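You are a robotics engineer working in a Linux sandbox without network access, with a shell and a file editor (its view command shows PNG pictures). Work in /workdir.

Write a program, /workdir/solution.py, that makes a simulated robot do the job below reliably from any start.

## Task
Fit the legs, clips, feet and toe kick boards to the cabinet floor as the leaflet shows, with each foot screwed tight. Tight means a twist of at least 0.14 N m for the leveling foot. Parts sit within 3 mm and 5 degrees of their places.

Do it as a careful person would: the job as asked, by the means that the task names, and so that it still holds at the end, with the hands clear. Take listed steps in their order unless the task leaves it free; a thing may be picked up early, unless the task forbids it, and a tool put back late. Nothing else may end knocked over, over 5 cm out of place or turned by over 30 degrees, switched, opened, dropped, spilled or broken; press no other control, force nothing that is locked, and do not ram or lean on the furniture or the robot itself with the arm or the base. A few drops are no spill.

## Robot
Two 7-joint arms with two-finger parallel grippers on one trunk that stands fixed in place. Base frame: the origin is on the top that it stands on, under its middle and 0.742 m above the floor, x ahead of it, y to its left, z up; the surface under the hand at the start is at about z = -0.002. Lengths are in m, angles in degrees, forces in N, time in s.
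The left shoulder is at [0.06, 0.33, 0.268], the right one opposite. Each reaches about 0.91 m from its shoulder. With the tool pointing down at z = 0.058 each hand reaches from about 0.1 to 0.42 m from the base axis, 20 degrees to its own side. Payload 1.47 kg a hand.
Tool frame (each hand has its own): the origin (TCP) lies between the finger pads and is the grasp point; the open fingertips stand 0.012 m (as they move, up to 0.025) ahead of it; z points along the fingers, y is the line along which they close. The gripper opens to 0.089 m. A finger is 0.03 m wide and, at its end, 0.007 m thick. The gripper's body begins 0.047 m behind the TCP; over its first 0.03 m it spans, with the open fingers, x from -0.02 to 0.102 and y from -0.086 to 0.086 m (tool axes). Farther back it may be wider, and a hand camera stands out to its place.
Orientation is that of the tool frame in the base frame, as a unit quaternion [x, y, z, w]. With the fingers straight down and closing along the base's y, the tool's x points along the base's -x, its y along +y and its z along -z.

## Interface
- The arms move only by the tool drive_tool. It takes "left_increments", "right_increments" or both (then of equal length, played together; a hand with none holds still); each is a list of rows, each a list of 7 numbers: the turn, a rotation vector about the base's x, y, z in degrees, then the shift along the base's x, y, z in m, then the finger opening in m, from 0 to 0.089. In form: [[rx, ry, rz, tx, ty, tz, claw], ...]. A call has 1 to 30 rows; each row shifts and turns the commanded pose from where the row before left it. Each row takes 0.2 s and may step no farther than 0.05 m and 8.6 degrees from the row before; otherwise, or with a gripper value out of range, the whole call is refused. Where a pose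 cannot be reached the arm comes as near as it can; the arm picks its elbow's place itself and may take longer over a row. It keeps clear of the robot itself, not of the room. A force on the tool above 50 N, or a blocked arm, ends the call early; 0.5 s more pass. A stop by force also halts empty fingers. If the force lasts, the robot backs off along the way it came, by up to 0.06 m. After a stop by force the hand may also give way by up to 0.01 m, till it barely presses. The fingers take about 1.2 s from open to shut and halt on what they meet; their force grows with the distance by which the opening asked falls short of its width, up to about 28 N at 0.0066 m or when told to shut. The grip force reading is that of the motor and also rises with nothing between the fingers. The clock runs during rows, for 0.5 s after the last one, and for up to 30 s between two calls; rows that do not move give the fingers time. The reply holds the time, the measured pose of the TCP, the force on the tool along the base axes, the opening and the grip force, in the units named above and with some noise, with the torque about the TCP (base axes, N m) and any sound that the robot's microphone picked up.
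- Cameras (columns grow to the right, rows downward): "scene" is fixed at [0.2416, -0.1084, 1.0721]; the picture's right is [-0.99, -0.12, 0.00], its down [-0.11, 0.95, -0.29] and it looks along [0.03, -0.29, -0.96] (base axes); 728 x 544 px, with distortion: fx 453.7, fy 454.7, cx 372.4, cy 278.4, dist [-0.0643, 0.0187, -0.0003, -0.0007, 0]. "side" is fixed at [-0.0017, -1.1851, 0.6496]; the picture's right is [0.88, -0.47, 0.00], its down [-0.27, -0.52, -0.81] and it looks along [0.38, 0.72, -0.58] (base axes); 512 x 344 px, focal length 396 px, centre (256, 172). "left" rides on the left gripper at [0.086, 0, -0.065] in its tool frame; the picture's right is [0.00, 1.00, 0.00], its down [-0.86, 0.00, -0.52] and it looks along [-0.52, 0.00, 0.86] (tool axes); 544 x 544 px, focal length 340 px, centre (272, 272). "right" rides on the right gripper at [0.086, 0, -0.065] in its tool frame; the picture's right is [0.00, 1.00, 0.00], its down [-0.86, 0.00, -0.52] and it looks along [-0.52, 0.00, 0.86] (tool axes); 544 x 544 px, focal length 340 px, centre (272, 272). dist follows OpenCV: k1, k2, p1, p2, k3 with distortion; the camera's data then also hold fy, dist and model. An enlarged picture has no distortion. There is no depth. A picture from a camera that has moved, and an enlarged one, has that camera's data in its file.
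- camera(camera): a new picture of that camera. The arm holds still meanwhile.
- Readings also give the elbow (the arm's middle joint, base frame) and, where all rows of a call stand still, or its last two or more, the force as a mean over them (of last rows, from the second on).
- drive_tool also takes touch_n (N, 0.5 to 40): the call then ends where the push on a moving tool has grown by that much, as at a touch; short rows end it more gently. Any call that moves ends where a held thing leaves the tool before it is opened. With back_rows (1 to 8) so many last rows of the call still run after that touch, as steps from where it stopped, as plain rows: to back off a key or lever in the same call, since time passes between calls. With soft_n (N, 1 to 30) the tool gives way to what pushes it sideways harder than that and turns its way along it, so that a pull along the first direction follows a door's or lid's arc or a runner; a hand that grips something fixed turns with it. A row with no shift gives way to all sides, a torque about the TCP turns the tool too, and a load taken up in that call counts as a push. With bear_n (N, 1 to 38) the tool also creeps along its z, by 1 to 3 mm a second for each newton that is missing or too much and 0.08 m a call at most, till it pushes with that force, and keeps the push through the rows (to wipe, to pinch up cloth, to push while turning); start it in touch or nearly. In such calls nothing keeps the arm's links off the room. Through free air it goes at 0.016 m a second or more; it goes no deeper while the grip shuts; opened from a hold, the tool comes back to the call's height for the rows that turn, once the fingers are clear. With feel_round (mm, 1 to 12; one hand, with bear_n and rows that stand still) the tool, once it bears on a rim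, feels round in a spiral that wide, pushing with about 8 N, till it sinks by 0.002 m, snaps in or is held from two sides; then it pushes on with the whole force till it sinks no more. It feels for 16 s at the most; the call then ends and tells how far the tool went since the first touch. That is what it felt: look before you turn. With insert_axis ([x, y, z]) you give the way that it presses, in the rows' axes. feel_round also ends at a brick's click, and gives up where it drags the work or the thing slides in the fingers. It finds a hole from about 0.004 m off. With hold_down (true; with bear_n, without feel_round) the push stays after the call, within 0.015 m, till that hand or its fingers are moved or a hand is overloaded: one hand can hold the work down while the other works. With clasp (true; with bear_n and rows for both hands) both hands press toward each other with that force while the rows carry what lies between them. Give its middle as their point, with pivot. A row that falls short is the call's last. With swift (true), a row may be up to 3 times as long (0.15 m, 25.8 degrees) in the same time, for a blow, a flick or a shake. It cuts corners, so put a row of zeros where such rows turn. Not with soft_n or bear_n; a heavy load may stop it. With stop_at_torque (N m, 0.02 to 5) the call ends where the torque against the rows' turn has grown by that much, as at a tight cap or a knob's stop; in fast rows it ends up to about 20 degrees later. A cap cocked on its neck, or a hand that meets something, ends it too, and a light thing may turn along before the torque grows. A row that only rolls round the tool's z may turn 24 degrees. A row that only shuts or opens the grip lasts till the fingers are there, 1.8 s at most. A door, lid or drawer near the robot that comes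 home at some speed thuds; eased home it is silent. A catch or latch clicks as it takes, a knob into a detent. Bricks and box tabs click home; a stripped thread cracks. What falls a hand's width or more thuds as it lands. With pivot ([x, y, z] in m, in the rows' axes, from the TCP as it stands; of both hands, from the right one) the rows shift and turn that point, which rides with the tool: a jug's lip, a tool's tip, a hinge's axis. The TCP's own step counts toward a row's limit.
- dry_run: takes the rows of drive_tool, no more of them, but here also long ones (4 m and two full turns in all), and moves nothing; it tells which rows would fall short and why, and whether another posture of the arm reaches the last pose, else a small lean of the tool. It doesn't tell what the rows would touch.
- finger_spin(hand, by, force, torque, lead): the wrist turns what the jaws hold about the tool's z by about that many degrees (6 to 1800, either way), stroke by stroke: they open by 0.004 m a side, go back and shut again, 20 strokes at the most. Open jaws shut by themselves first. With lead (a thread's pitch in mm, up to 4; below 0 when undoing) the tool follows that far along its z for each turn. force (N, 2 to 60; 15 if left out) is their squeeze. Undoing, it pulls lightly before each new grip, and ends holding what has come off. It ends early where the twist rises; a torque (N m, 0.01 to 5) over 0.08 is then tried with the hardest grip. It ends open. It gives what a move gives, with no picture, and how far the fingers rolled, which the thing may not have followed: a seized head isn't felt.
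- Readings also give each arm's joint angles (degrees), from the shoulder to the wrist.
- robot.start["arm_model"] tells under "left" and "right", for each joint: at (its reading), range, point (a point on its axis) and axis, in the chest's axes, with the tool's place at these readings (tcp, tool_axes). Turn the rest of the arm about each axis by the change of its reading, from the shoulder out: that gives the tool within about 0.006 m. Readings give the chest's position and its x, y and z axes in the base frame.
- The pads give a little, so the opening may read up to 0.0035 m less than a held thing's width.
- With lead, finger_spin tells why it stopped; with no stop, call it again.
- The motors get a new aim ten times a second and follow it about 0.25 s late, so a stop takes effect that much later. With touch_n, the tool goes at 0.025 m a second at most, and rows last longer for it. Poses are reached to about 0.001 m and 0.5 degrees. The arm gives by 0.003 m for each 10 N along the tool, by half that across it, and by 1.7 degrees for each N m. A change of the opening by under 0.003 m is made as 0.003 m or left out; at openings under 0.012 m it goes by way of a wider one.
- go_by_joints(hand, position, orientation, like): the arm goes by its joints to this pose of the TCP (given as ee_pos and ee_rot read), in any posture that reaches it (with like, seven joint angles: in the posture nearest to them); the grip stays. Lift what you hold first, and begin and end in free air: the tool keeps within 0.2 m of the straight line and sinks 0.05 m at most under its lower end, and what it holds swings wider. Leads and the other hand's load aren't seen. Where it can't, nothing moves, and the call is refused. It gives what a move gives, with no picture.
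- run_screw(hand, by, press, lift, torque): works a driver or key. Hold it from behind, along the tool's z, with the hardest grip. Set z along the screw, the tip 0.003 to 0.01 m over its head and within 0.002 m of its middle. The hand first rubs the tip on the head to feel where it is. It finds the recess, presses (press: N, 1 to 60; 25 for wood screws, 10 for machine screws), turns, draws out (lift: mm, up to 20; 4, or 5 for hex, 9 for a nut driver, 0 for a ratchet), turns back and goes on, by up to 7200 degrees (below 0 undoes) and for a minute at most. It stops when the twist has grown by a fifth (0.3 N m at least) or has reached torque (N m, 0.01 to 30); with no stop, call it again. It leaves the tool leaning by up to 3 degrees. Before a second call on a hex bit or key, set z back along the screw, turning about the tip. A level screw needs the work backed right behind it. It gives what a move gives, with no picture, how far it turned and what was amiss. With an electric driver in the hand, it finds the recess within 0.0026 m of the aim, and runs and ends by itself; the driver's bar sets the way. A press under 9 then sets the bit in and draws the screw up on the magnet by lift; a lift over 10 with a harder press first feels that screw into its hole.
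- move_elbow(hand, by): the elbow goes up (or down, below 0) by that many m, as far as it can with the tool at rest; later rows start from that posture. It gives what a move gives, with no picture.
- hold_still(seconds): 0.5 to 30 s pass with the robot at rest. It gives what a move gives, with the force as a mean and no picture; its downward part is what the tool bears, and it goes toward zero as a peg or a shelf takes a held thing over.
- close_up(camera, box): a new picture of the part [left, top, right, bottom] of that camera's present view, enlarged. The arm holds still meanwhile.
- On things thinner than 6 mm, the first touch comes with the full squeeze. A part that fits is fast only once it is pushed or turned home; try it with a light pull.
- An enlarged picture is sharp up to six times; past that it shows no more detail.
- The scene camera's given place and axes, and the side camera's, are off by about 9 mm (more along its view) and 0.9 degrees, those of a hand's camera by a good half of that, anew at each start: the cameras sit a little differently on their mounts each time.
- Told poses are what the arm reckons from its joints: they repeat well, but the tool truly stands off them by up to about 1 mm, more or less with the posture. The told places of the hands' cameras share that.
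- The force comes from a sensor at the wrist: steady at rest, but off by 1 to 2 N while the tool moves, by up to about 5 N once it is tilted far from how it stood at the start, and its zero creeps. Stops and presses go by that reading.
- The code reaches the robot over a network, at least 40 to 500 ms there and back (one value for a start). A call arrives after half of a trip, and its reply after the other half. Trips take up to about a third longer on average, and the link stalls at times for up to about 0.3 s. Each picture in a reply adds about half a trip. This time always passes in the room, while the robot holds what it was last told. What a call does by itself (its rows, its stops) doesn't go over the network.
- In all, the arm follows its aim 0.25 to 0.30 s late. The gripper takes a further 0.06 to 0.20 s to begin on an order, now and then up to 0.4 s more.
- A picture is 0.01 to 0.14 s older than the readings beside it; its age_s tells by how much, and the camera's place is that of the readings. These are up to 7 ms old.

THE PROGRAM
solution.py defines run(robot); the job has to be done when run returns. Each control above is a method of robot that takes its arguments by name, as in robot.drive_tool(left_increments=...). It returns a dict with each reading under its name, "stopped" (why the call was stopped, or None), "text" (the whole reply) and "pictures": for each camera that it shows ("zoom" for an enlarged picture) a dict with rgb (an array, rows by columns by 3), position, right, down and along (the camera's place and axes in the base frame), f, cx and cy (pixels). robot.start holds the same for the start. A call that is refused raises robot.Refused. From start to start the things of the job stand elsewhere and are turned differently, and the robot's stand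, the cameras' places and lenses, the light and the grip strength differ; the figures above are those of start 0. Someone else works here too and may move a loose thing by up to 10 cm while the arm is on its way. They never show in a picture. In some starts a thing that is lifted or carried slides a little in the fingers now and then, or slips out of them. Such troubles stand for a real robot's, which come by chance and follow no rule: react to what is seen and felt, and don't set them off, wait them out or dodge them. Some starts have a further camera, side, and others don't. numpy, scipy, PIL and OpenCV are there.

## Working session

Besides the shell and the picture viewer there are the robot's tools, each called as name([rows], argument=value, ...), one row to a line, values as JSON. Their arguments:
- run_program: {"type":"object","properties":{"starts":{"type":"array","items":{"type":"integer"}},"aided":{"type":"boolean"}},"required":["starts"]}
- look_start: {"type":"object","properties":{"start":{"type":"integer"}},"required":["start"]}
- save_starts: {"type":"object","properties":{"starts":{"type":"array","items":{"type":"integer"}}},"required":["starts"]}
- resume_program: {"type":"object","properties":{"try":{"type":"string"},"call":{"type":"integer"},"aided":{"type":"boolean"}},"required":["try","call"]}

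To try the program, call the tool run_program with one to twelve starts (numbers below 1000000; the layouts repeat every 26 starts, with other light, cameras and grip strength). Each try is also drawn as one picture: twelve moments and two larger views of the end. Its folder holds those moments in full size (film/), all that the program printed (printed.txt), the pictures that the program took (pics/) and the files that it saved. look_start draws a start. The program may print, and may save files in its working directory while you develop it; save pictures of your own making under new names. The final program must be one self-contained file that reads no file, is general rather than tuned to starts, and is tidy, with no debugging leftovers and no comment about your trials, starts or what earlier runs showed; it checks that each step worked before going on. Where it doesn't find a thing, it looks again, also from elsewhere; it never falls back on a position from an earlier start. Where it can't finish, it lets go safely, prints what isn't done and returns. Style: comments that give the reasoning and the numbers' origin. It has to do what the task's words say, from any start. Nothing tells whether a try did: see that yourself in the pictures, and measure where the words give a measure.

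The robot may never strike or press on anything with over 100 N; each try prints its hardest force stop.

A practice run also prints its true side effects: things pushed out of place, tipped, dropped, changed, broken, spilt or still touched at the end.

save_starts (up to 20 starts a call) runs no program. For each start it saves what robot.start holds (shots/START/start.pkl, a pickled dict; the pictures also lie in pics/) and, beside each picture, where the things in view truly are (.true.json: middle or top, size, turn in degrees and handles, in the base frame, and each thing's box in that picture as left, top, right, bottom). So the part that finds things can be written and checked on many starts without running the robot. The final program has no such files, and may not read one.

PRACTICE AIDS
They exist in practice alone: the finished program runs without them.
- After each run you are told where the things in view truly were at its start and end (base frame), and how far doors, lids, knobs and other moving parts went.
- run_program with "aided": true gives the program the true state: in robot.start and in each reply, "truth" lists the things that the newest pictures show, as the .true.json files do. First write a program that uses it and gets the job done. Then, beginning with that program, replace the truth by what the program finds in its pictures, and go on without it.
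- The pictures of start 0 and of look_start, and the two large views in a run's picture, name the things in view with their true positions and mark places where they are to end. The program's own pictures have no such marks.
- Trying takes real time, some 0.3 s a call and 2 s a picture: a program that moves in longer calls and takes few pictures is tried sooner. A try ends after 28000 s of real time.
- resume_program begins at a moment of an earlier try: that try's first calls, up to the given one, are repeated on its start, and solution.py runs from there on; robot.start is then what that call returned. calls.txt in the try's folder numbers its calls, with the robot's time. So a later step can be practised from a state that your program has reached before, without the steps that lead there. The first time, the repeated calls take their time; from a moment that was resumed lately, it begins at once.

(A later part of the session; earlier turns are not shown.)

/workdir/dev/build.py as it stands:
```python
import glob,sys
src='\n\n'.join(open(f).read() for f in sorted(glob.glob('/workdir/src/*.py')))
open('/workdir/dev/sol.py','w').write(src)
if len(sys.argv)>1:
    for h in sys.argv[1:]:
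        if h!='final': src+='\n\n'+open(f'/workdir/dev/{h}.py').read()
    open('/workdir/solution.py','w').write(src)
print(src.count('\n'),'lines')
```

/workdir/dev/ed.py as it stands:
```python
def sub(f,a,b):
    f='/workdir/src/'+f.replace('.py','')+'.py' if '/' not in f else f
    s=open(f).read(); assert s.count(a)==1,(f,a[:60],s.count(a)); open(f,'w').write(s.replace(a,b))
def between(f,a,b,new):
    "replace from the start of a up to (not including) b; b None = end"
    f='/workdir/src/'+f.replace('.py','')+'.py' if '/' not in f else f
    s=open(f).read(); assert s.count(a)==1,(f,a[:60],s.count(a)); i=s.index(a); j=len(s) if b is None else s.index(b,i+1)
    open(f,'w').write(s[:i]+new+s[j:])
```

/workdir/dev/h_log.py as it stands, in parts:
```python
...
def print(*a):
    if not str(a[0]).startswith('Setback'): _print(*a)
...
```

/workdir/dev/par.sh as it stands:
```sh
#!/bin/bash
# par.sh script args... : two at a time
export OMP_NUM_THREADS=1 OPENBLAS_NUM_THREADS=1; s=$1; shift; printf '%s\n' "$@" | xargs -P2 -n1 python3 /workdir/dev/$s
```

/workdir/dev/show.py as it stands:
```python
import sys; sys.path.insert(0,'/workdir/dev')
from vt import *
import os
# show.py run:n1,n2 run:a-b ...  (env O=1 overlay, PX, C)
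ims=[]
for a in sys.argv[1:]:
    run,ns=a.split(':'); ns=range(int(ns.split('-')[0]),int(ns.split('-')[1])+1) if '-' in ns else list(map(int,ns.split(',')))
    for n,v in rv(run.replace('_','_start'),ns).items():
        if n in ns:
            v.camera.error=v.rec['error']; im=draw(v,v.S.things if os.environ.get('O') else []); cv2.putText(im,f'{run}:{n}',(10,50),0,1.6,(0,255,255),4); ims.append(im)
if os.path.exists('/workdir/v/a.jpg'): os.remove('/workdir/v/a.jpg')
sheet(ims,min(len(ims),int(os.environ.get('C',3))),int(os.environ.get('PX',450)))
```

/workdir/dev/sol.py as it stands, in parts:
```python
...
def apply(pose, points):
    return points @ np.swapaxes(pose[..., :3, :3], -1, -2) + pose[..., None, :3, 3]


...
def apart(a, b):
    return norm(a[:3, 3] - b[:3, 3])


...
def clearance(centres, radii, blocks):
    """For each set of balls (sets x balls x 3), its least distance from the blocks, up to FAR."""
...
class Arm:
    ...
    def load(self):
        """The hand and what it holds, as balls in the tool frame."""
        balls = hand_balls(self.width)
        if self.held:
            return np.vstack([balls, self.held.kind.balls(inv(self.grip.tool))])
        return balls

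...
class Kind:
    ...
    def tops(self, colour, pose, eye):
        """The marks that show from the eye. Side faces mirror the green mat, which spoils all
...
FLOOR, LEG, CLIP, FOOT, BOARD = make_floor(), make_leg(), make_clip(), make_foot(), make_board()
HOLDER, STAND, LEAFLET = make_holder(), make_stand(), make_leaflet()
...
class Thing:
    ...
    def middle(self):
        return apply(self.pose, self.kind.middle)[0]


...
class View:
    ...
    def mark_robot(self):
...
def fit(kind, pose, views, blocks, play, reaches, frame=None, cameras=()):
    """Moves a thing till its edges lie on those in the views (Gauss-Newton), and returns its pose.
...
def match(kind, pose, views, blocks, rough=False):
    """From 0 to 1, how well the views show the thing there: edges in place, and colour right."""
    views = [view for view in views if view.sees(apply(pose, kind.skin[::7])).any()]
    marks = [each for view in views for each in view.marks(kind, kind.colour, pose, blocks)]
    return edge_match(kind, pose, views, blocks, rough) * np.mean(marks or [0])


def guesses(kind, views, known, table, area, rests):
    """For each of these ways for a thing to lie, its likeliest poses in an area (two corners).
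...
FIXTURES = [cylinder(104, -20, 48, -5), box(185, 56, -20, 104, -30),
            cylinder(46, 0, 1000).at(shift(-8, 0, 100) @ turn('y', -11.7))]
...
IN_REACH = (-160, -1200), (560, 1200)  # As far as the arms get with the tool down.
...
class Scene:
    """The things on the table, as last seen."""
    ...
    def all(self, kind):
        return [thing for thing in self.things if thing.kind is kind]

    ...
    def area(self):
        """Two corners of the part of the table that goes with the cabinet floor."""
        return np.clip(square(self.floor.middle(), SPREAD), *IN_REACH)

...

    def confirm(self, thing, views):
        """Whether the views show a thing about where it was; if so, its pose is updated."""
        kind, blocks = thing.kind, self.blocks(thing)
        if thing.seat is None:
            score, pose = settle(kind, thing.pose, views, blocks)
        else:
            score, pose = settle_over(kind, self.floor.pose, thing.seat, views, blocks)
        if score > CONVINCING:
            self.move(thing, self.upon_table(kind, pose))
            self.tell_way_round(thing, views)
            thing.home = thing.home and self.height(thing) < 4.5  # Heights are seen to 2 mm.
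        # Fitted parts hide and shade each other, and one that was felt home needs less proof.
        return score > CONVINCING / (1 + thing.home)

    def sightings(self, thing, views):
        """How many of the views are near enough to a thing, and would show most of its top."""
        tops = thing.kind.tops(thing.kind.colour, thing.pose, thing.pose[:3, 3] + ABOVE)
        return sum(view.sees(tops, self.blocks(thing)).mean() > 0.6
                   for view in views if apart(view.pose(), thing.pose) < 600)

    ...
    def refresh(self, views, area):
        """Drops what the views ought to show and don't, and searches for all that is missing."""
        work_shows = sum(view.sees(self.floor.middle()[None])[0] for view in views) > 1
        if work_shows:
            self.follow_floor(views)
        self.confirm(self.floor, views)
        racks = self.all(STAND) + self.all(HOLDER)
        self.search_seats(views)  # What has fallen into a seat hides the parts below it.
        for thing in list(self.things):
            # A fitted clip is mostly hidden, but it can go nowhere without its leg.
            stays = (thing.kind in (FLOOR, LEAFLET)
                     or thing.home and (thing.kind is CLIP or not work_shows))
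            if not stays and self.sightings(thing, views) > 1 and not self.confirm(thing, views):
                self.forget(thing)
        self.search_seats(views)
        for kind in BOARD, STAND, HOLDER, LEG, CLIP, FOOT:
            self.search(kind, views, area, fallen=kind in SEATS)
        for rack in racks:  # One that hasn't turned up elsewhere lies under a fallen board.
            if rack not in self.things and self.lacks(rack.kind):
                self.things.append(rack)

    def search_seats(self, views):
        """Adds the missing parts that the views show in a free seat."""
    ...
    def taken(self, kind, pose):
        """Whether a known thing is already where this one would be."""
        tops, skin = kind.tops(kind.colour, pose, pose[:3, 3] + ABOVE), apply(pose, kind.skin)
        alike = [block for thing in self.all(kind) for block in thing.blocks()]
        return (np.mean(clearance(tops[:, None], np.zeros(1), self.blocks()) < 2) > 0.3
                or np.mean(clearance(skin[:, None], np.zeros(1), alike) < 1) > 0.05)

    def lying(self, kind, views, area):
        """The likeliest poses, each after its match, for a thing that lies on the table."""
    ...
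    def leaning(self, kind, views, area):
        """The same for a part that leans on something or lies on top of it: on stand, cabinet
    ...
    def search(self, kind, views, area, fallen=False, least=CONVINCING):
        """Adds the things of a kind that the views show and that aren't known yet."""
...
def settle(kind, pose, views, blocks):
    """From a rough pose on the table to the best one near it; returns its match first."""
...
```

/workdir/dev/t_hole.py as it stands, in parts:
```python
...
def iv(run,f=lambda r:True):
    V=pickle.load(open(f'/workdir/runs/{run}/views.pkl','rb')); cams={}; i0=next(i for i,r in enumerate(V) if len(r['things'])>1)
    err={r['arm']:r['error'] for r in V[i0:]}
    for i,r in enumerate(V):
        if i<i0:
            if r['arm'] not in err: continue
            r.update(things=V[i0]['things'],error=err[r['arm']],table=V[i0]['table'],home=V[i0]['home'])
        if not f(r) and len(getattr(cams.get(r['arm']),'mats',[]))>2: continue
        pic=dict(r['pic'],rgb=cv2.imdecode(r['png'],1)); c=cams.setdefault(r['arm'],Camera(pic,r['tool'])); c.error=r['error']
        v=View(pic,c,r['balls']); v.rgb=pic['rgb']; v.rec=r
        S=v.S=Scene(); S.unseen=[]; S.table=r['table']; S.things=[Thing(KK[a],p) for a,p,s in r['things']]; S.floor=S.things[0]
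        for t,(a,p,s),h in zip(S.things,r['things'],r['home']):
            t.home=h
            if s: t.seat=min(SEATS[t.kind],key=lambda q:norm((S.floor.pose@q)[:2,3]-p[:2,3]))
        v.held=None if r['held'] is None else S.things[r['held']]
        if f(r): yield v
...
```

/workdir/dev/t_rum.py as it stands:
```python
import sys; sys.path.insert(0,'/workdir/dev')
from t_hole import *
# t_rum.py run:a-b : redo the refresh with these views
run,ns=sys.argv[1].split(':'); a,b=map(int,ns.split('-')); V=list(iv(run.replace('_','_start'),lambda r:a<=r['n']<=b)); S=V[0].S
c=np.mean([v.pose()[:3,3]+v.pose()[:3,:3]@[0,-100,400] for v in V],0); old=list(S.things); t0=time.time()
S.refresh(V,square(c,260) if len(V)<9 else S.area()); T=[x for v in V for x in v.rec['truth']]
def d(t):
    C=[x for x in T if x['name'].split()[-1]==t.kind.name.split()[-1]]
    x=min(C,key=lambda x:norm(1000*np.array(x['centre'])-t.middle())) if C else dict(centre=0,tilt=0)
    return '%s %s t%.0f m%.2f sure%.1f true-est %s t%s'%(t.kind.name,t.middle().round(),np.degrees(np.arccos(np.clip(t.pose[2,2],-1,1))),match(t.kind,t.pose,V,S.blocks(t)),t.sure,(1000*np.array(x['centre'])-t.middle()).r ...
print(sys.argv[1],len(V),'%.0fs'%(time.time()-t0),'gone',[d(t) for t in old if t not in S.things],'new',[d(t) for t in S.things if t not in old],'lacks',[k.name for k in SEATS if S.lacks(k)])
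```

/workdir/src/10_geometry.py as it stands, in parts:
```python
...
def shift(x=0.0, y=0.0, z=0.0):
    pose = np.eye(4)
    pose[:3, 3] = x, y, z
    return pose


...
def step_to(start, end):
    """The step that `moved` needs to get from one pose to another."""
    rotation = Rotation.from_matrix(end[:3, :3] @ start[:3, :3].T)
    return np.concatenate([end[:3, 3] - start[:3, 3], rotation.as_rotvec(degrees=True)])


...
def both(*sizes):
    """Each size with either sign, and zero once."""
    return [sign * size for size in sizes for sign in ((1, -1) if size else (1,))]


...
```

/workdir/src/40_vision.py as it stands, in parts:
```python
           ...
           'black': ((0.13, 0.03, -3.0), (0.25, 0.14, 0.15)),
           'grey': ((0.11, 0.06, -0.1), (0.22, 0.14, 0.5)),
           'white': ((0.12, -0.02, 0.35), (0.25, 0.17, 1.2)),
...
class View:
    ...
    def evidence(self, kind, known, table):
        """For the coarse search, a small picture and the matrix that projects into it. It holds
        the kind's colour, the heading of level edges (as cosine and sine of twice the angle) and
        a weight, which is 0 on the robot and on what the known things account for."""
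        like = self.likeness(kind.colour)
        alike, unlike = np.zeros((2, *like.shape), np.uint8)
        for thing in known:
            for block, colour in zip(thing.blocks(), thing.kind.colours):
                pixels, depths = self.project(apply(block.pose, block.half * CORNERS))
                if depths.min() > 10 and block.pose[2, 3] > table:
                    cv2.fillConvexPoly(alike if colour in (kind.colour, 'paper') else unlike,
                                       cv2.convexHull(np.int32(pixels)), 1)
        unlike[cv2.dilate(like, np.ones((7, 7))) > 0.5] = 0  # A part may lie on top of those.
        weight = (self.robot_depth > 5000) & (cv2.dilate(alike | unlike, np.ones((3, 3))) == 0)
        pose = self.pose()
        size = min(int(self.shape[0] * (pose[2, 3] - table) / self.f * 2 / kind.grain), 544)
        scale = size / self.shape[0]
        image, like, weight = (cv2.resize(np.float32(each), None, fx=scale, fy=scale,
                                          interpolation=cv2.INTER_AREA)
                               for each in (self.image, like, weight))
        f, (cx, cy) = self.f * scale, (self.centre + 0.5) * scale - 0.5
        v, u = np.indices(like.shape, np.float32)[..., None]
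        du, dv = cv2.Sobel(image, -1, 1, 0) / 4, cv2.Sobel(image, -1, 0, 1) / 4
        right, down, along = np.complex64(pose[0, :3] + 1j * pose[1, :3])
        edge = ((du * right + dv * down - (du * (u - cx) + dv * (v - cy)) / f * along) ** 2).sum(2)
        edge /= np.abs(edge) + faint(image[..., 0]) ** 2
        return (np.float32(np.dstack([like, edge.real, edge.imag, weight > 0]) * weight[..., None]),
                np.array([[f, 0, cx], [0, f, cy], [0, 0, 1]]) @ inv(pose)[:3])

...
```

```bash
cd /workdir; grep -n "def both" -A4 src/10_geometry.py; grep -n "def apart" -A4 src/10_geometry.py; cat > /tmp/e.py <<'E'
from ed import *
sub('30_parts',"""        \"\"\"The edge points that show from the eye, and the way across each out of the main colour.\"\"\"""",
"""        \"\"\"The edge points that show from the eye, and at each the way out of the main colour.\"\"\"""")
sub('45_scene',"""    def confirm(self, thing, views):
""","""    def check_pins(self, board, views):
        \"\"\"A board stands just as firmly with its pins beside the eyes, but views from all round
        then match it there by some 0.6, and in its seat by only 0.3.\"\"\"
        blocks, seated = self.blocks(board), board.pose
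        score, pose = max((settle(BOARD, seated @ shift(x), views, blocks) for x in both(0, 12)),
                          key=first)
        beside = norm(step_to(seated @ shift(z=21), pose @ shift(z=21))[:2]) > 4
        if beside and score > 1.2 * match(BOARD, seated, views, blocks):
            board.pose, board.seat, board.home = pose, None, False

    def confirm(self, thing, views):
""")
sub('45_scene',"""        self.search_seats(views)
        for kind in BOARD, STAND""","""        self.search_seats(views)
        for board in self.all(BOARD):
            if board.seat is not None and self.sightings(board, views) > 2:
                self.check_pins(board, views)
        for kind in BOARD, STAND""")
E
PYTHONPATH=dev python3 /tmp/e.py; python3 dev/build.py
cat > dev/t_bseat.py <<'E'
import sys; sys.path.insert(0,'/workdir/dev')
from t_hole import *
run=sys.argv[1].split(':')[0].replace('_','_start')
R=pickle.load(open(f'/workdir/runs/{run}/views.pkl','rb')); a,b=map(int,sys.argv[1].split(':')[1].split('-')) if ':' in sys.argv[1] else (R[-4]['n'],R[-1]['n']); del R
G=list(iv(run,lambda r:a<=r['n']<=b)); S=G[0].S; S.confirm(S.floor,G)
for t in [t for t in S.all(BOARD) if t.seat is not None]:
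    seat0=t.seat; o=[]; keep=t.pose
    for off in (0,0),(9,0),(-9,0),(16,0),(-20,0),(0,9),(7,7):
        t.seat=seat0@shift(*off); t.pose=S.floor.pose@t.seat; t.home=True; t.sure=2
        ok=S.confirm(t,G); n=S.sightings(t,G)
        if t.seat is not None: S.check_pins(t,G)
        e=(inv(S.floor.pose@seat0)@t.pose)[:2,3]
        o.append('%s%s %4.0f %3.0f'%('Lk'[int(ok)],'-S'[t.seat is not None],*e))
    t.seat,t.pose=seat0,keep
    print(sys.argv[1],n,' | '.join(o))
E
time bash dev/par.sh t_bseat.py 059_{374,375,377,378,379,380,381,382,383} 058_{363,364,365,366,368,369,371,372} 059_382:717-728
```

```text
55:def both(*sizes):
56-    """Each size with either sign, and zero once."""
57-    return [sign * size for size in sizes for sign in ((1, -1) if size else (1,))]
58-
59-
43:def apart(a, b):
44-    return norm(a[:3, 3] - b[:3, 3])
45-
46-
47-def heading(pose):
2373 lines
059_375 4 kS   -0  -1 | k-   -1  -1 | k-   -0  -1 | k-   -0  -1 | k-   -1  -1 | LS    0   9 | k-   -0  -1
059_375 4 kS   -0   0 | k-    0   0 | k-   -0   0 | k-    0   0 | k-   -0   0 | L-    0   0 | k-    0   0
059_374 4 kS    0   0 | k-    0   0 | k-   -0   0 | k-    0   0 | k-   -0   0 | kS    0   9 | k-    0   0
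059_374 4 kS    1   0 | k-    1   0 | k-    1   0 | k-    1   0 | k-    1   0 | kS    0   9 | k-    1   0
059_378 4 kS    1  -1 | k-    1  -1 | k-    1  -1 | k-    1  -1 | k-    1  -1 | kS   -0   9 | k-    1  -1
059_378 4 kS   -1   0 | k-   -2  -0 | k-   -2  -0 | k-   -2  -0 | k-   -2  -0 | k-   -1   4 | k-   -2  -0
059_377 4 kS    0  -1 | k-    0  -1 | k-    0  -1 | k-    0  -1 | k-    0  -1 | kS    0   9 | k-    0  -1
059_377 4 kS    1   0 | k-    2   0 | k-    2   0 | k-    2   0 | k-   -8   0 | k-    2  -0 | k-    2   0
059_379 4 kS   -1  -0 | k-   -1  -1 | k-   -1  -1 | L-   -1  -1 | k-   -1  -1 | k-    0  -0 | L-   -1  -1
059_379 4 kS    1  -0 | k-    1  -1 | k-    1  -1 | L-    1  -1 | k-    1  -1 | k-    0  -0 | L-    1  -1
059_380 4 kS    0  -1 | k-    0  -1 | k-    0  -1 | k-    0  -1 | k-    0  -1 | LS    0   9 | k-    0  -1
059_380 4 kS    0   0 | k-    1   1 | k-    1   0 | k-    1   1 | k-    1   1 | LS    0   9 | k-    1   1
059_381 4 kS   -1   0 | k-   -1  -0 | k-   -1  -0 | k-   -1  -0 | k-   -1  -0 | k-   -1   0 | k-   -1  -0
059_381 4 kS    1  -1 | k-    1  -1 | k-    1  -1 | k-    1  -1 | k-    1  -1 | kS    0   9 | L-    1  -1
059_382 4 kS    1  -1 | k-    2  -1 | k-    2  -1 | k-    2  -1 | k-    2  -1 | kS    0   9 | k-    2  -1
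059_382 4 kS   -1   0 | k-   -1   1 | k-   -1   0 | k-   -1   1 | k-   -1   1 | k-   -3   1 | k-   -1   1
059_383 4 kS    0  -0 | k-   -0  -0 | k-    0  -0 | k-    0  -1 | k-    0  -1 | kS    0   9 | k-    0  -0
059_383 4 kS    1  -1 | k-    1  -1 | k-    1  -1 | k-    1  -1 | k-    1  -1 | LS    0   9 | k-    1  -1
058_363 4 kS   -0  -1 | k-   -1  -1 | k-   -1  -1 | k-   -1  -1 | k-   -1  -1 | kS   -0   9 | k-   -1  -1
058_363 4 kS    1  -0 | k-    1  -0 | k-    1  -0 | k-    1  -0 | k-    1  -0 | kS    0   9 | k-    1  -0
058_364 4 kS   -0  -1 | k-   -0  -1 | k-   -0  -1 | k-   -0  -1 | k-   -0  -1 | kS   -0   9 | k-   -0  -1
058_364 4 kS   -0   0 | k-   -1   1 | k-   -1   1 | k-   -1   1 | k-   -1   1 | k-   -1   0 | k-   -1   1
058_365 4 kS   -1  -0 | k-   -2  -0 | k-   -2  -0 | L-   -2  -0 | k-   -2  -0 | k-   -3   0 | k-   -2  -0
058_365 4 kS    1  -0 | k-    1  -0 | k-    1  -0 | L-    1  -0 | k-    1  -0 | k-    1  -0 | L-    1  -0
058_366 4 kS    0  -1 | k-   -1  -0 | k-    0  -1 | k-    0  -1 | k-    0  -1 | kS    0   9 | k-    0  -1
058_366 4 kS   -0  -0 | k-   -0   0 | k-   -0   0 | k-   -0   0 | k-   -0   0 | kS    0   9 | k-   -0   0
058_368 4 kS    0  -1 | k-    1  -1 | k-    1  -1 | k-    1  -1 | k-    1  -1 | LS    0   9 | k-    1  -1
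058_368 4 kS   -1  -0 | k-   -1  -0 | k-   -1  -0 | k-   -1  -0 | k-   -1  -0 | LS    0   9 | k-   -1  -0
058_369 4 kS    1  -0 | k-    1  -0 | k-    1  -0 | k-    1  -0 | k-    1  -0 | kS   -0   9 | k-    1  -0
058_369 4 kS    1  -0 | k-    1  -0 | k-    1  -1 | k-    1  -0 | k-    1  -0 | kS    0   9 | k-    1  -0
058_371 4 kS    0  -1 | k-    1  -2 | k-    1  -2 | k-    1  -2 | k-    1  -2 | kS    0   9 | k-    1   8
058_371 4 kS    1   0 | k-    2   1 | k-    2   1 | k-    2   1 | k-    2   1 | k-    2   1 | k-    2   1
058_372 4 kS   -0  -0 | k-    0  -0 | k-   -0  -0 | k-    0  -1 | k-   -0  -1 | kS    0   9 | k-    0  -0
058_372 4 kS   -1   0 | k-   -1   0 | k-   -1   0 | k-   -1   0 | k-   -1   0 | L-   -1   0 | k-   -1   0
059_382:717-728 2 kS    0  -0 | k-    1  -1 | k-    1  -1 | k-    1  -1 | k-    1  -1 | k-    1  -2 | L-    1  -1
059_382:717-728 4 k-  -10   0 | k-  -10   0 | kS   -9   0 | k-    1   0 | k-  -10   0 | L-  -10  -0 | k-  -10   0
real	1m48.327s
user	3m31.389s
sys	0m1.821s
```

```bash
cd /workdir; cat > /tmp/e.py <<'E'
from ed import *
between('45_scene',"""        score, pose = max((settle(BOARD, seated @ shift(x)""","""        if beside and""","""        score, pose = max((settle(BOARD, seated @ shift(*step), views, blocks)
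                           for step in ((0, 0), (12, 0), (-12, 0), (0, -10))), key=first)
        beside = norm(apply(inv(seated) @ pose, BOARD.middle)[0, :2] - BOARD.middle[:2]) > 4
""")
E
PYTHONPATH=dev python3 /tmp/e.py; python3 dev/build.py
time bash dev/par.sh t_bseat.py 059_{374,375,380,383} 058_{366,371} 059_382:717-728; O=1 PX=544 C=3 python3 dev/show.py 059_376:98-110; python3 dev/t_rum.py 059_376:98-110
```

```text
2373 lines
059_374 4 kS    0   0 | k-    0   0 | k-   -0   0 | k-    0   0 | k-   -0   0 | k-   -0   0 | k-    0   0
059_374 4 kS    1   0 | k-    1   0 | k-    1   0 | k-    1   0 | k-    1   0 | k-    1   0 | k-    1   0
059_375 4 kS   -0  -1 | k-   -1  -1 | k-   -0  -1 | k-   -0  -1 | k-   -1  -1 | L-   -1  -1 | k-   -0  -1
059_375 4 kS   -0   0 | k-    0   0 | k-   -0   0 | k-    0   0 | k-   -0   0 | L-    0   0 | k-    0   0
059_380 4 kS    0  -1 | k-    0  -1 | k-    0  -1 | k-    0  -1 | k-    0  -1 | L-    0  -1 | k-    0  -1
059_380 4 kS    0   0 | k-    1   1 | k-    1   0 | k-    1   1 | k-    1   1 | L-    1   1 | k-    1   1
059_383 4 kS    0  -0 | k-   -0  -0 | k-    0  -0 | k-    0  -1 | k-    0  -1 | k-    0  -1 | k-    0  -0
059_383 4 kS    1  -1 | k-    1  -1 | k-    1  -1 | k-    1  -1 | k-    1  -1 | L-    1  -1 | k-    1  -1
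058_366 4 kS    0  -1 | k-   -1  -0 | k-    0  -1 | k-    0  -1 | k-    0  -1 | k-    0  -1 | k-    0  -1
058_366 4 kS   -0  -0 | k-   -0   0 | k-   -0   0 | k-   -0   0 | k-   -0   0 | k-   -0   0 | k-   -0   0
058_371 4 kS    0  -1 | k-    1  -2 | k-    1  -2 | k-    1  -2 | k-    1  -2 | k-    1  -2 | k-    1  -2
058_371 4 kS    1   0 | k-    2   1 | k-    2   1 | k-    2   1 | k-    2   1 | k-    2   1 | k-    2   1
059_382:717-728 2 kS    0  -0 | k-    1  -1 | k-    1  -1 | k-    1  -1 | k-    1  -1 | k-    1  -1 | L-    1  -1
059_382:717-728 4 k-  -10   0 | k-  -10   0 | kS   -9   0 | k-    1   0 | k-  -10   0 | L-  -10  -0 | k-  -10   0
059_376:98-110 4 5s gone [] new [] lacks ['leg']
real	0m52.167s
user	1m31.909s
sys	0m0.523s
```

View /workdir/v/a.jpg

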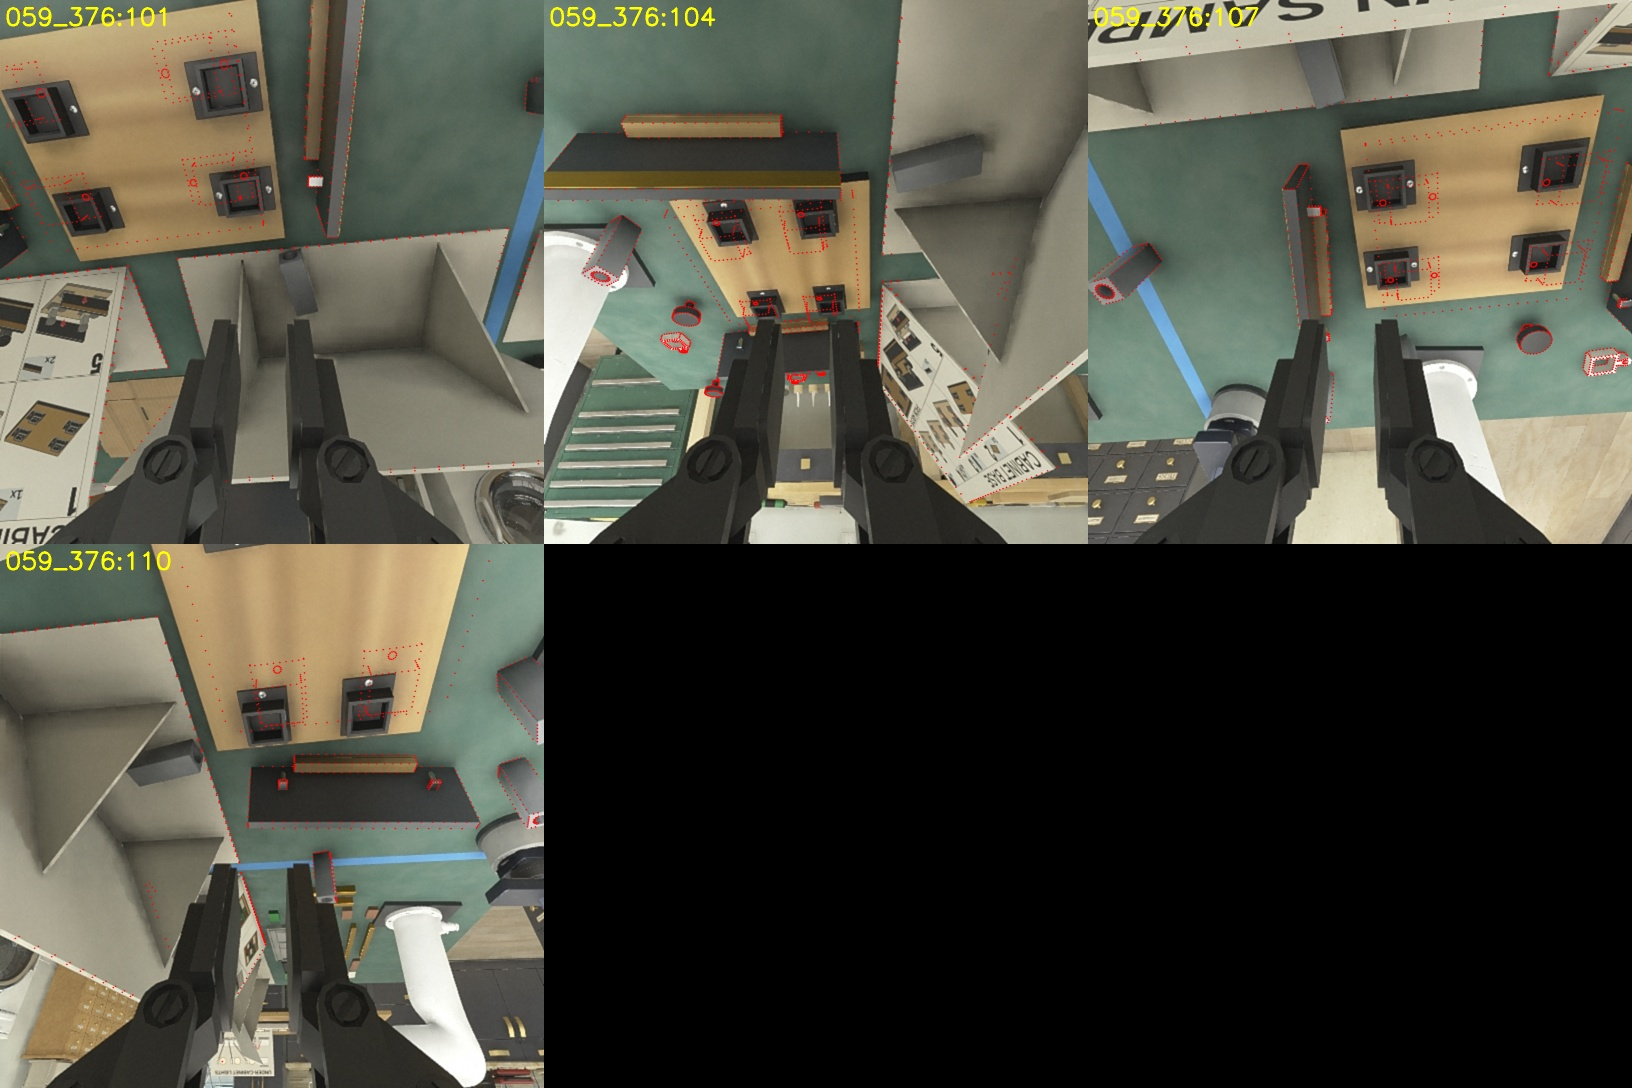

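```bash
cd /workdir; cat > /tmp/e.py <<'E'
from ed import *
sub('40_vision',"""                if depths.min() > 10 and block.pose[2, 3] > table:
                    cv2.fillConvexPoly(alike if colour in (kind.colour, 'paper') else unlike,
""","""                printed = colour == 'paper' and block.pose[2, 3] > table + 10  # Not the base.
                if depths.min() > 10 and block.pose[2, 3] > table:
                    cv2.fillConvexPoly(alike if colour == kind.colour or printed else unlike,
""")
E
PYTHONPATH=dev python3 /tmp/e.py; python3 dev/build.py; python3 dev/t_rum.py 059_376:98-110; python3 dev/t_rum.py 059_376:98-160
sed -i "s/'grey': ((0.11, 0.06, -0.1)/'grey': ((0.11, 0.06, -0.25)/" src/40_vision.py; python3 dev/build.py; python3 dev/t_rum.py 059_376:98-110; python3 dev/t_rum.py 059_376:98-160; cat dev/t_search.py
```

```text
2374 lines
059_376:98-110 4 5s gone [] new ['leg [ 522. -166.    9.] t90 m0.34 sure1.4 true-est [-522.  166.   -9.] t0'] lacks []
059_376:98-160 19 21s gone [] new ['leg [ 522. -166.    9.] t90 m0.33 sure2.7 true-est [-522.  166.   -9.] t0'] lacks []
2374 lines
059_376:98-110 4 6s gone [] new ['leg [ 522. -166.    9.] t90 m0.45 sure1.4 true-est [-522.  166.   -9.] t0'] lacks []
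059_376:98-160 19 22s gone [] new ['leg [ 522. -166.    9.] t90 m0.45 sure2.7 true-est [-522.  166.   -9.] t0'] lacks []
import sys; sys.path.insert(0,'/workdir/dev')
from vt import *
LOG=[]; _s=sol.settle
def st(k,p,v,b):
    r=_s(k,p,v,b); LOG.append(r); return r
sol.settle=st
for n in map(int,sys.argv[1:]):
    views,cams,truth=load(n); t=time.time()
    tz=[1000*x['centre'][2]-19.5 for x in truth if x['name']=='cabinet floor'][0]
    g=next(guesses(FLOOR,views,[],tz,WORK_AREA))
    P=fit(FLOOR,g[0],views,FIXTURES,(20,20,.003,.003,.003,5),(16,12,8,5,3,2,1,1),cameras=list(cams.values()))
    S=Scene(); S.unseen=[]; S.things=[Thing(FLOOR,P)]; S.table=P[2,3]; [v.mark_robot() for v in views]; line=''
    for kind in (LEAFLET,BOARD,STAND,HOLDER,LEG,CLIP,FOOT):
        LOG.clear(); S.search(kind,views,FRONT_AREA if kind is LEAFLET else WORK_AREA)
        TT=[1000*np.array(x['centre']) for x in truth if tpose(x)[0] is kind]; line+=' |'+kind.name.split()[-1][:4]
        for th in S.all(kind):
            p=th.pose; m=[a for a,b in LOG if b is p][0]; d=min([norm((th.middle()-c)) for c in TT]+[999])
            line+=' %d%s%s'%(100*m,'' if d<2.5 else ':%.0f'%d if d<30 else 'X','t%.0f'%np.degrees(np.arccos(p[2,2])) if p[2,2]<.999 else '')
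        line+=' (%d)'%(100*max([a for a,b in LOG if not S.taken(kind,b)]+[0]))
    print(n,'%.0fs'%(time.time()-t),line)
    pickle.dump(([(t.kind.name,t.pose) for t in S.things],{k:c.error for k,c in cams.items()}),open(f'/tmp/fit{n}.pkl','wb'))
```

```bash
cd /workdir; cat dev/vt.py | head -12; cat dev/build.py; ls -d runs/05[3-9]* | xargs -n1 basename | tr '\n' ' '; ls runs/*/views.pkl | wc -l; df -h . | tail -1
cat > dev/t_resurvey.py <<'E'
import sys; sys.path.insert(0,'/workdir/dev')
from t_hole import *
run=sys.argv[1].replace('_','_start')
R=pickle.load(open(f'/workdir/runs/{run}/views.pkl','rb')); n0=next(r['n'] for r in R if len(r['things'])>1); del R
V=list(iv(run,lambda r:r['n']<n0)); O=V[0].S; cams=list({v.camera for v in V}); old=[c.error.copy() for c in cams]
for c in cams: c.error=np.eye(4)
P=next(guesses(FLOOR,V[:16],[],0.0,IN_REACH,FLOOR.rests))[0]
P=fit(FLOOR,P,V[:16],FIXTURES,(20,20,.003,.003,.003,5),(16,12,8,5,3,2,1,1),cameras=cams); P[2,3]=O.table
P=fit(FLOOR,P,V,FIXTURES,(20,20,.003,.003,.003,5),(16,12,8,5,3,2,1,1),cameras=cams)
line='floor d%.2f m%.2f cam %.2f'%(apart(P,O.floor.pose),match(FLOOR,P,V,FIXTURES),max(apart(a,c.error) for a,c in zip(old,cams)))
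S=Scene(); S.unseen=[]; S.floor=Thing(FLOOR,P); S.things=[S.floor]; S.table=P[2,3]; [v.mark_robot() for v in V]
S.search(LEAFLET,V,((400,-1100),(800,900)),least=.4)
for kind in BOARD,STAND,HOLDER,LEG,CLIP,FOOT: S.search(kind,V,S.area())
for kind in BOARD,LEG,CLIP,FOOT:
    T=S.all(kind); d=max(min(norm(t.middle()-o.middle()) for o in O.all(kind)) for t in T)
    m=min(match(kind,t.pose,V,S.blocks(t)) for t in T)
    kind.count+=1; F=[x for x in list(S.lying(kind,V,S.area()))+(S.leaning(kind,V,S.area()) if kind is not BOARD else []) if not S.taken(kind,x[1])]; kind.count-=1
    ph=max(F,key=first,default=(0,np.eye(4)))
    line+=' | %s %d d%.1f m%.2f ph%.2f%s'%(kind.name,len(T),d,m,ph[0],ph[1][:3,3].round() if ph[0]>.2 else '')
print(sys.argv[1],line)
E
time bash dev/par.sh t_resurvey.py 059_{374,375,376,377,378,379,380,381,382,383}
```

```text
import sys,pickle,time,glob; sys.path.insert(0,'/workdir/dev')
from sol import *
import sol
np.set_printoptions(precision=2,suppress=True,linewidth=170)
KN={'floor':FLOOR,'leg':LEG,'clip':CLIP,'foot':FOOT,'board':BOARD,'holder':HOLDER,'stand':STAND,'leaflet':LEAFLET}
def tpose(t):
    k=KN.get(t['name'].split()[-1])
    if k is None: return None,None
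    T=shift(*1000*np.array(t['centre']))@turn('z',t['yaw']-(90 if k is CLIP else 0))@shift(*-k.middle)
    return k,T
def robot_balls(v):
    B=[]
import glob,sys
src='\n\n'.join(open(f).read() for f in sorted(glob.glob('/workdir/src/*.py')))
open('/workdir/dev/sol.py','w').write(src)
if len(sys.argv)>1:
    for h in sys.argv[1:]:
        if h!='final': src+='\n\n'+open(f'/workdir/dev/{h}.py').read()
    open('/workdir/solution.py','w').write(src)
print(src.count('\n'),'lines')
053_start323 053_start324 053_start325 053_start326 053_start327 053_start328 053_start329 053_start330 053_start331 053_start332 054_start333 054_start334 054_start335 054_start336 054_start337 054_start338 054_start339 054_start340 054_start341 054_start342 055_start343 055_start344 055_start345 055_start346 055_start347 055_start348 055_start349 055_start350 055_start351 055_start352 056_start353 056_start354 056_start355 056_start356 056_start357 056_start358 056_start359 056_start360 056_start361 056_start362 057_start0 057_start10 057_start12 057_start2 058_start363 058_start364 058_start365 058_start366 058_start367 058_start368 058_start369 058_start371 058_start372 058_start373 059_start374 059_start375 059_start376 059_start377 059_start378 059_start379 059_start380 059_start381 059_start382 059_start383 98
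/dev/vda        252G   11G   71G  14% /
059_374 floor d0.17 m0.76 cam 0.05 | board 2 d1.3 m0.47 ph0.35[385. 319.   4.] | leg 4 d0.3 m0.42 ph0.18 | clip 4 d0.1 m0.59 ph0.36[501. 290.  48.] | foot 4 d0.1 m0.64 ph0.38[360. 426.   4.]
059_375 floor d0.02 m0.78 cam 0.14 | board 2 d0.0 m0.60 ph0.14 | leg 4 d0.0 m0.63 ph0.25[133. 308.   1.] | clip 4 d0.0 m0.69 ph0.26[ 75. 396.  13.] | foot 4 d0.0 m0.50 ph0.29[-82. 544.  55.]
059_376 floor d0.00 m0.79 cam 0.03 | board 2 d0.0 m0.51 ph0.07 | leg 4 d0.0 m0.56 ph0.14 | clip 4 d0.0 m0.55 ph0.49[529. 148.  33.] | foot 4 d0.0 m0.60 ph0.22[123. 280.  26.]
059_377 floor d0.19 m0.73 cam 0.28 | board 2 d149.3 m0.16 ph0.21[262. 209.  -8.] | leg 4 d0.4 m0.50 ph0.40[119. 308.   8.] | clip 4 d0.1 m0.66 ph0.25[ 530. -277.   -3.] | foot 4 d0.2 m0.53 ph0.33[364. 444.  -5.]
059_379 floor d0.05 m0.73 cam 0.07 | board 2 d376.4 m0.25 ph0.52[ 234. -495.   87.] | leg 4 d1.2 m0.43 ph0.39[-153.   81.   19.] | clip 4 d0.3 m0.67 ph0.35[562. 188.  51.] | foot 4 d0.3 m0.51 ph0.26[-163.  121.   57.]
059_378 floor d0.00 m0.79 cam 0.04 | board 2 d0.0 m0.60 ph0.07 | leg 4 d0.0 m0.58 ph0.26[  60. -380.   31.] | clip 4 d0.0 m0.74 ph0.29[524. -91.  18.] | foot 4 d0.0 m0.50 ph0.26[ 545. -147.   20.]
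059_381 floor d0.03 m0.80 cam 0.06 | board 1 d0.1 m0.58 ph0.55[291.  89.  87.] | leg 4 d0.4 m0.61 ph0.39[ 78. 187.  14.] | clip 4 d0.0 m0.70 ph0.36[270. 235.  49.] | foot 4 d0.3 m0.49 ph0.35[357. 302.  63.]
059_380 floor d0.06 m0.71 cam 0.32 | board 2 d0.2 m0.57 ph0.13 | leg 4 d0.0 m0.59 ph0.20[ 131. -350.    8.] | clip 4 d0.1 m0.54 ph0.21[570. -83.  14.] | foot 4 d0.1 m0.51 ph0.24[140. 266.  -2.]
059_383 floor d0.03 m0.79 cam 0.07 | board 2 d0.4 m0.43 ph0.25[ 22. 174.  26.] | leg 4 d0.3 m0.58 ph0.38[-114.  124.   19.] | clip 4 d0.0 m0.73 ph0.34[ 511. -736.   54.] | foot 4 d0.1 m0.59 ph0.34[400. 375.  57.]
Still running in the background as job /tmp/bash_jobs.1000/733ad5d94020 (pid 8221).
```

```bash
cd /workdir; sleep 20; cat /tmp/bash_jobs.1000/733ad5d94020/stdout | tail -1; cp bak/final_059.py dev/sol.py; time bash dev/par.sh t_resurvey.py 059_{377,379,381,374}; python3 dev/build.py
```

```text
059_382 floor d0.01 m0.76 cam 0.15 | board 2 d0.4 m0.59 ph0.13 | leg 4 d0.0 m0.61 ph0.38[136. 348.  14.] | clip 4 d0.0 m0.64 ph0.30[549. 114.  12.] | foot 4 d0.4 m0.43 ph0.32[ 13. 377.  -3.]
059_377 floor d0.19 m0.73 cam 0.26 | board 2 d50.0 m0.33 ph0.15 | leg 4 d0.4 m0.50 ph0.41[118. 311.   7.] | clip 4 d0.1 m0.66 ph0.15 | foot 4 d0.2 m0.53 ph0.33[364. 444.  -5.]
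059_379 floor d0.05 m0.73 cam 0.03 | board 1 d1.0 m0.45 ph0.52[ 234. -495.   87.] | leg 4 d1.2 m0.43 ph0.38[-157.   77.   18.] | clip 4 d0.3 m0.67 ph0.38[562. 188.  51.] | foot 4 d0.3 m0.51 ph0.38[420. 282.   2.]
059_381 floor d0.03 m0.79 cam 0.01 | board 2 d315.5 m0.13 ph0.54[291.  89.  86.] | leg 4 d0.4 m0.62 ph0.45[ 76. 195.  12.] | clip 4 d0.0 m0.71 ph0.36[270. 240.  50.] | foot 4 d0.3 m0.49 ph0.36[357. 302.  63.]
059_374 floor d0.17 m0.76 cam 0.05 | board 2 d1.3 m0.47 ph0.35[434. 294.   3.] | leg 4 d0.3 m0.42 ph0.25[371. 397.  86.] | clip 4 d0.1 m0.59 ph0.36[501. 290.  48.] | foot 4 d0.1 m0.64 ph0.38[360. 426.   4.]
2374 lines
real	3m11.201s
user	6m7.343s
sys	0m1.645s
```

```bash
cd /workdir; cp bak/final_059.py dev/sol.py; time bash dev/par.sh t_resurvey.py 059_{375,376,378,382}; python3 dev/build.py
```

```text
059_376 floor d0.00 m0.79 cam 0.02 | board 2 d0.0 m0.52 ph0.08 | leg 4 d0.0 m0.56 ph0.14 | clip 4 d0.0 m0.55 ph0.18 | foot 4 d0.0 m0.60 ph0.22[124. 280.  26.]
059_375 floor d0.00 m0.78 cam 0.02 | board 2 d0.0 m0.59 ph0.14 | leg 4 d0.0 m0.63 ph0.24[132. 308.   1.] | clip 4 d0.0 m0.69 ph0.21[  43. -266.    7.] | foot 4 d0.0 m0.50 ph0.29[-82. 544.  55.]
059_378 floor d0.00 m0.79 cam 0.01 | board 2 d0.0 m0.60 ph0.07 | leg 4 d0.0 m0.57 ph0.26[  60. -380.   30.] | clip 4 d0.0 m0.74 ph0.18 | foot 4 d0.0 m0.50 ph0.22[-60. 322.  61.]
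059_382 floor d0.01 m0.75 cam 0.14 | board 2 d0.4 m0.59 ph0.13 | leg 4 d0.0 m0.55 ph0.33[136. 348.  14.] | clip 4 d0.0 m0.64 ph0.23[-150. -236.   33.] | foot 4 d0.0 m0.43 ph0.32[ 13. 377.  -3.]
2374 lines
real	4m29.044s
user	8m35.513s
sys	0m2.335s
```

```bash
cd /workdir; cat > /tmp/e.py <<'E'
from ed import *
sub('40_vision',"""                printed = colour == 'paper' and block.pose[2, 3] > table + 10  # Not the base.
""","""                # A leaflet's print can look like any part, and its blank base like a clip.
                misleads = colour == 'paper' and (block.pose[2, 3] > table + 10 or kind is CLIP)
""")
sub('40_vision',"or printed else","or misleads else")
E
PYTHONPATH=dev python3 /tmp/e.py; python3 dev/build.py
cat > dev/t_tmp.py <<'E'
import sys; sys.path.insert(0,'/workdir/dev')
from t_hole import *
run=sys.argv[1].replace('_','_start')
R=pickle.load(open(f'/workdir/runs/{run}/views.pkl','rb')); n0=next(r['n'] for r in R if len(r['things'])>1); del R
V=list(iv(run,lambda r:r['n']<n0)); S=V[0].S
for kind in LEG,CLIP,FOOT:
    kind.count+=1; F=[x for x in list(S.lying(kind,V,S.area()))+S.leaning(kind,V,S.area()) if not S.taken(kind,x[1])]; kind.count-=1
    for m,p in sorted(F,key=first,reverse=True)[:2]:
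        if m>.22:
            d=clearance(apply(p,kind.skin)[:,None],np.zeros(1),S.blocks())
            print(sys.argv[1],kind.name,'%.2f'%m,Thing(kind,p).middle().round(),'table %.0f'%S.table,'low %.0f'%(apply(p,kind.skin)[:,2].min()-S.table),'gap %.0f'%d.min(),'in>3 %.2f in>6 %.2f'%((d<-3).mean(),(d<-6).mean()))
E
time bash dev/par.sh t_tmp.py 059_{375,376,378,382}
```

```text
2375 lines
059_375 leg 0.25 [129. 350.  -5.] table -7 low -21 gap -7 in>3 0.11 in>6 0.03
059_375 leg 0.23 [132. 307.   8.] table -7 low -0 gap -6 in>3 0.05 in>6 0.00
059_375 clip 0.26 [ 75. 390.  23.] table -7 low -0 gap -15 in>3 0.15 in>6 0.12
059_375 foot 0.29 [-82. 544.  38.] table -7 low 27 gap 60 in>3 0.00 in>6 0.00
059_375 foot 0.27 [ 14. 376.  15.] table -7 low 5 gap -10 in>3 0.16 in>6 0.06
059_378 leg 0.26 [  99. -380.   14.] table -2 low -15 gap -20 in>3 0.16 in>6 0.14
059_378 foot 0.25 [ 528. -143.   20.] table -2 low 0 gap -1 in>3 0.00 in>6 0.00
059_382 leg 0.38 [130. 308.   1.] table -8 low -19 gap -8 in>3 0.10 in>6 0.04
059_382 leg 0.38 [130. 308.   1.] table -8 low -19 gap -8 in>3 0.10 in>6 0.04
059_382 clip 0.24 [-162. -234.   34.] table -8 low 19 gap 60 in>3 0.00 in>6 0.00
059_382 clip 0.23 [-162. -234.   34.] table -8 low 19 gap 60 in>3 0.00 in>6 0.00
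059_382 foot 0.32 [ 13. 377.  14.] table -8 low 5 gap -10 in>3 0.15 in>6 0.06
059_382 foot 0.28 [  -4. -292.    6.] table -8 low 0 gap -14 in>3 0.45 in>6 0.35
real	2m6.221s
user	3m51.192s
sys	0m1.979s
```

```bash
cd /workdir; cat > /tmp/e.py <<'E'
from ed import *
sub('45_scene',"Whether a known thing is already where","Whether the table or a known thing is already where")
sub('45_scene',"""        return (np.mean(clearance(tops[:, None], np.zeros(1), self.blocks()) < 2) > 0.3
""","""        return (skin[:, 2].min() < self.table - 8
                or np.mean(clearance(tops[:, None], np.zeros(1), self.blocks()) < 2) > 0.3
""")
E
PYTHONPATH=dev python3 /tmp/e.py; python3 dev/build.py; python3 dev/t_rum.py 059_376:98-110; python3 dev/t_rum.py 059_382:717-728; awk 'length>100' src/*.py; python3 -m pyflakes dev/sol.py 2>&1 | head; python3 dev/build.py h_log; cp -r src bak/src_060
```

```text
2376 lines
059_376:98-110 4 6s gone [] new ['leg [ 522. -166.    9.] t90 m0.45 sure1.4 true-est [-522.  166.   -9.] t0'] lacks []
059_382:717-728 4 2s gone [] new [] lacks []
python3.13: No module named pyflakes
2457 lines
```

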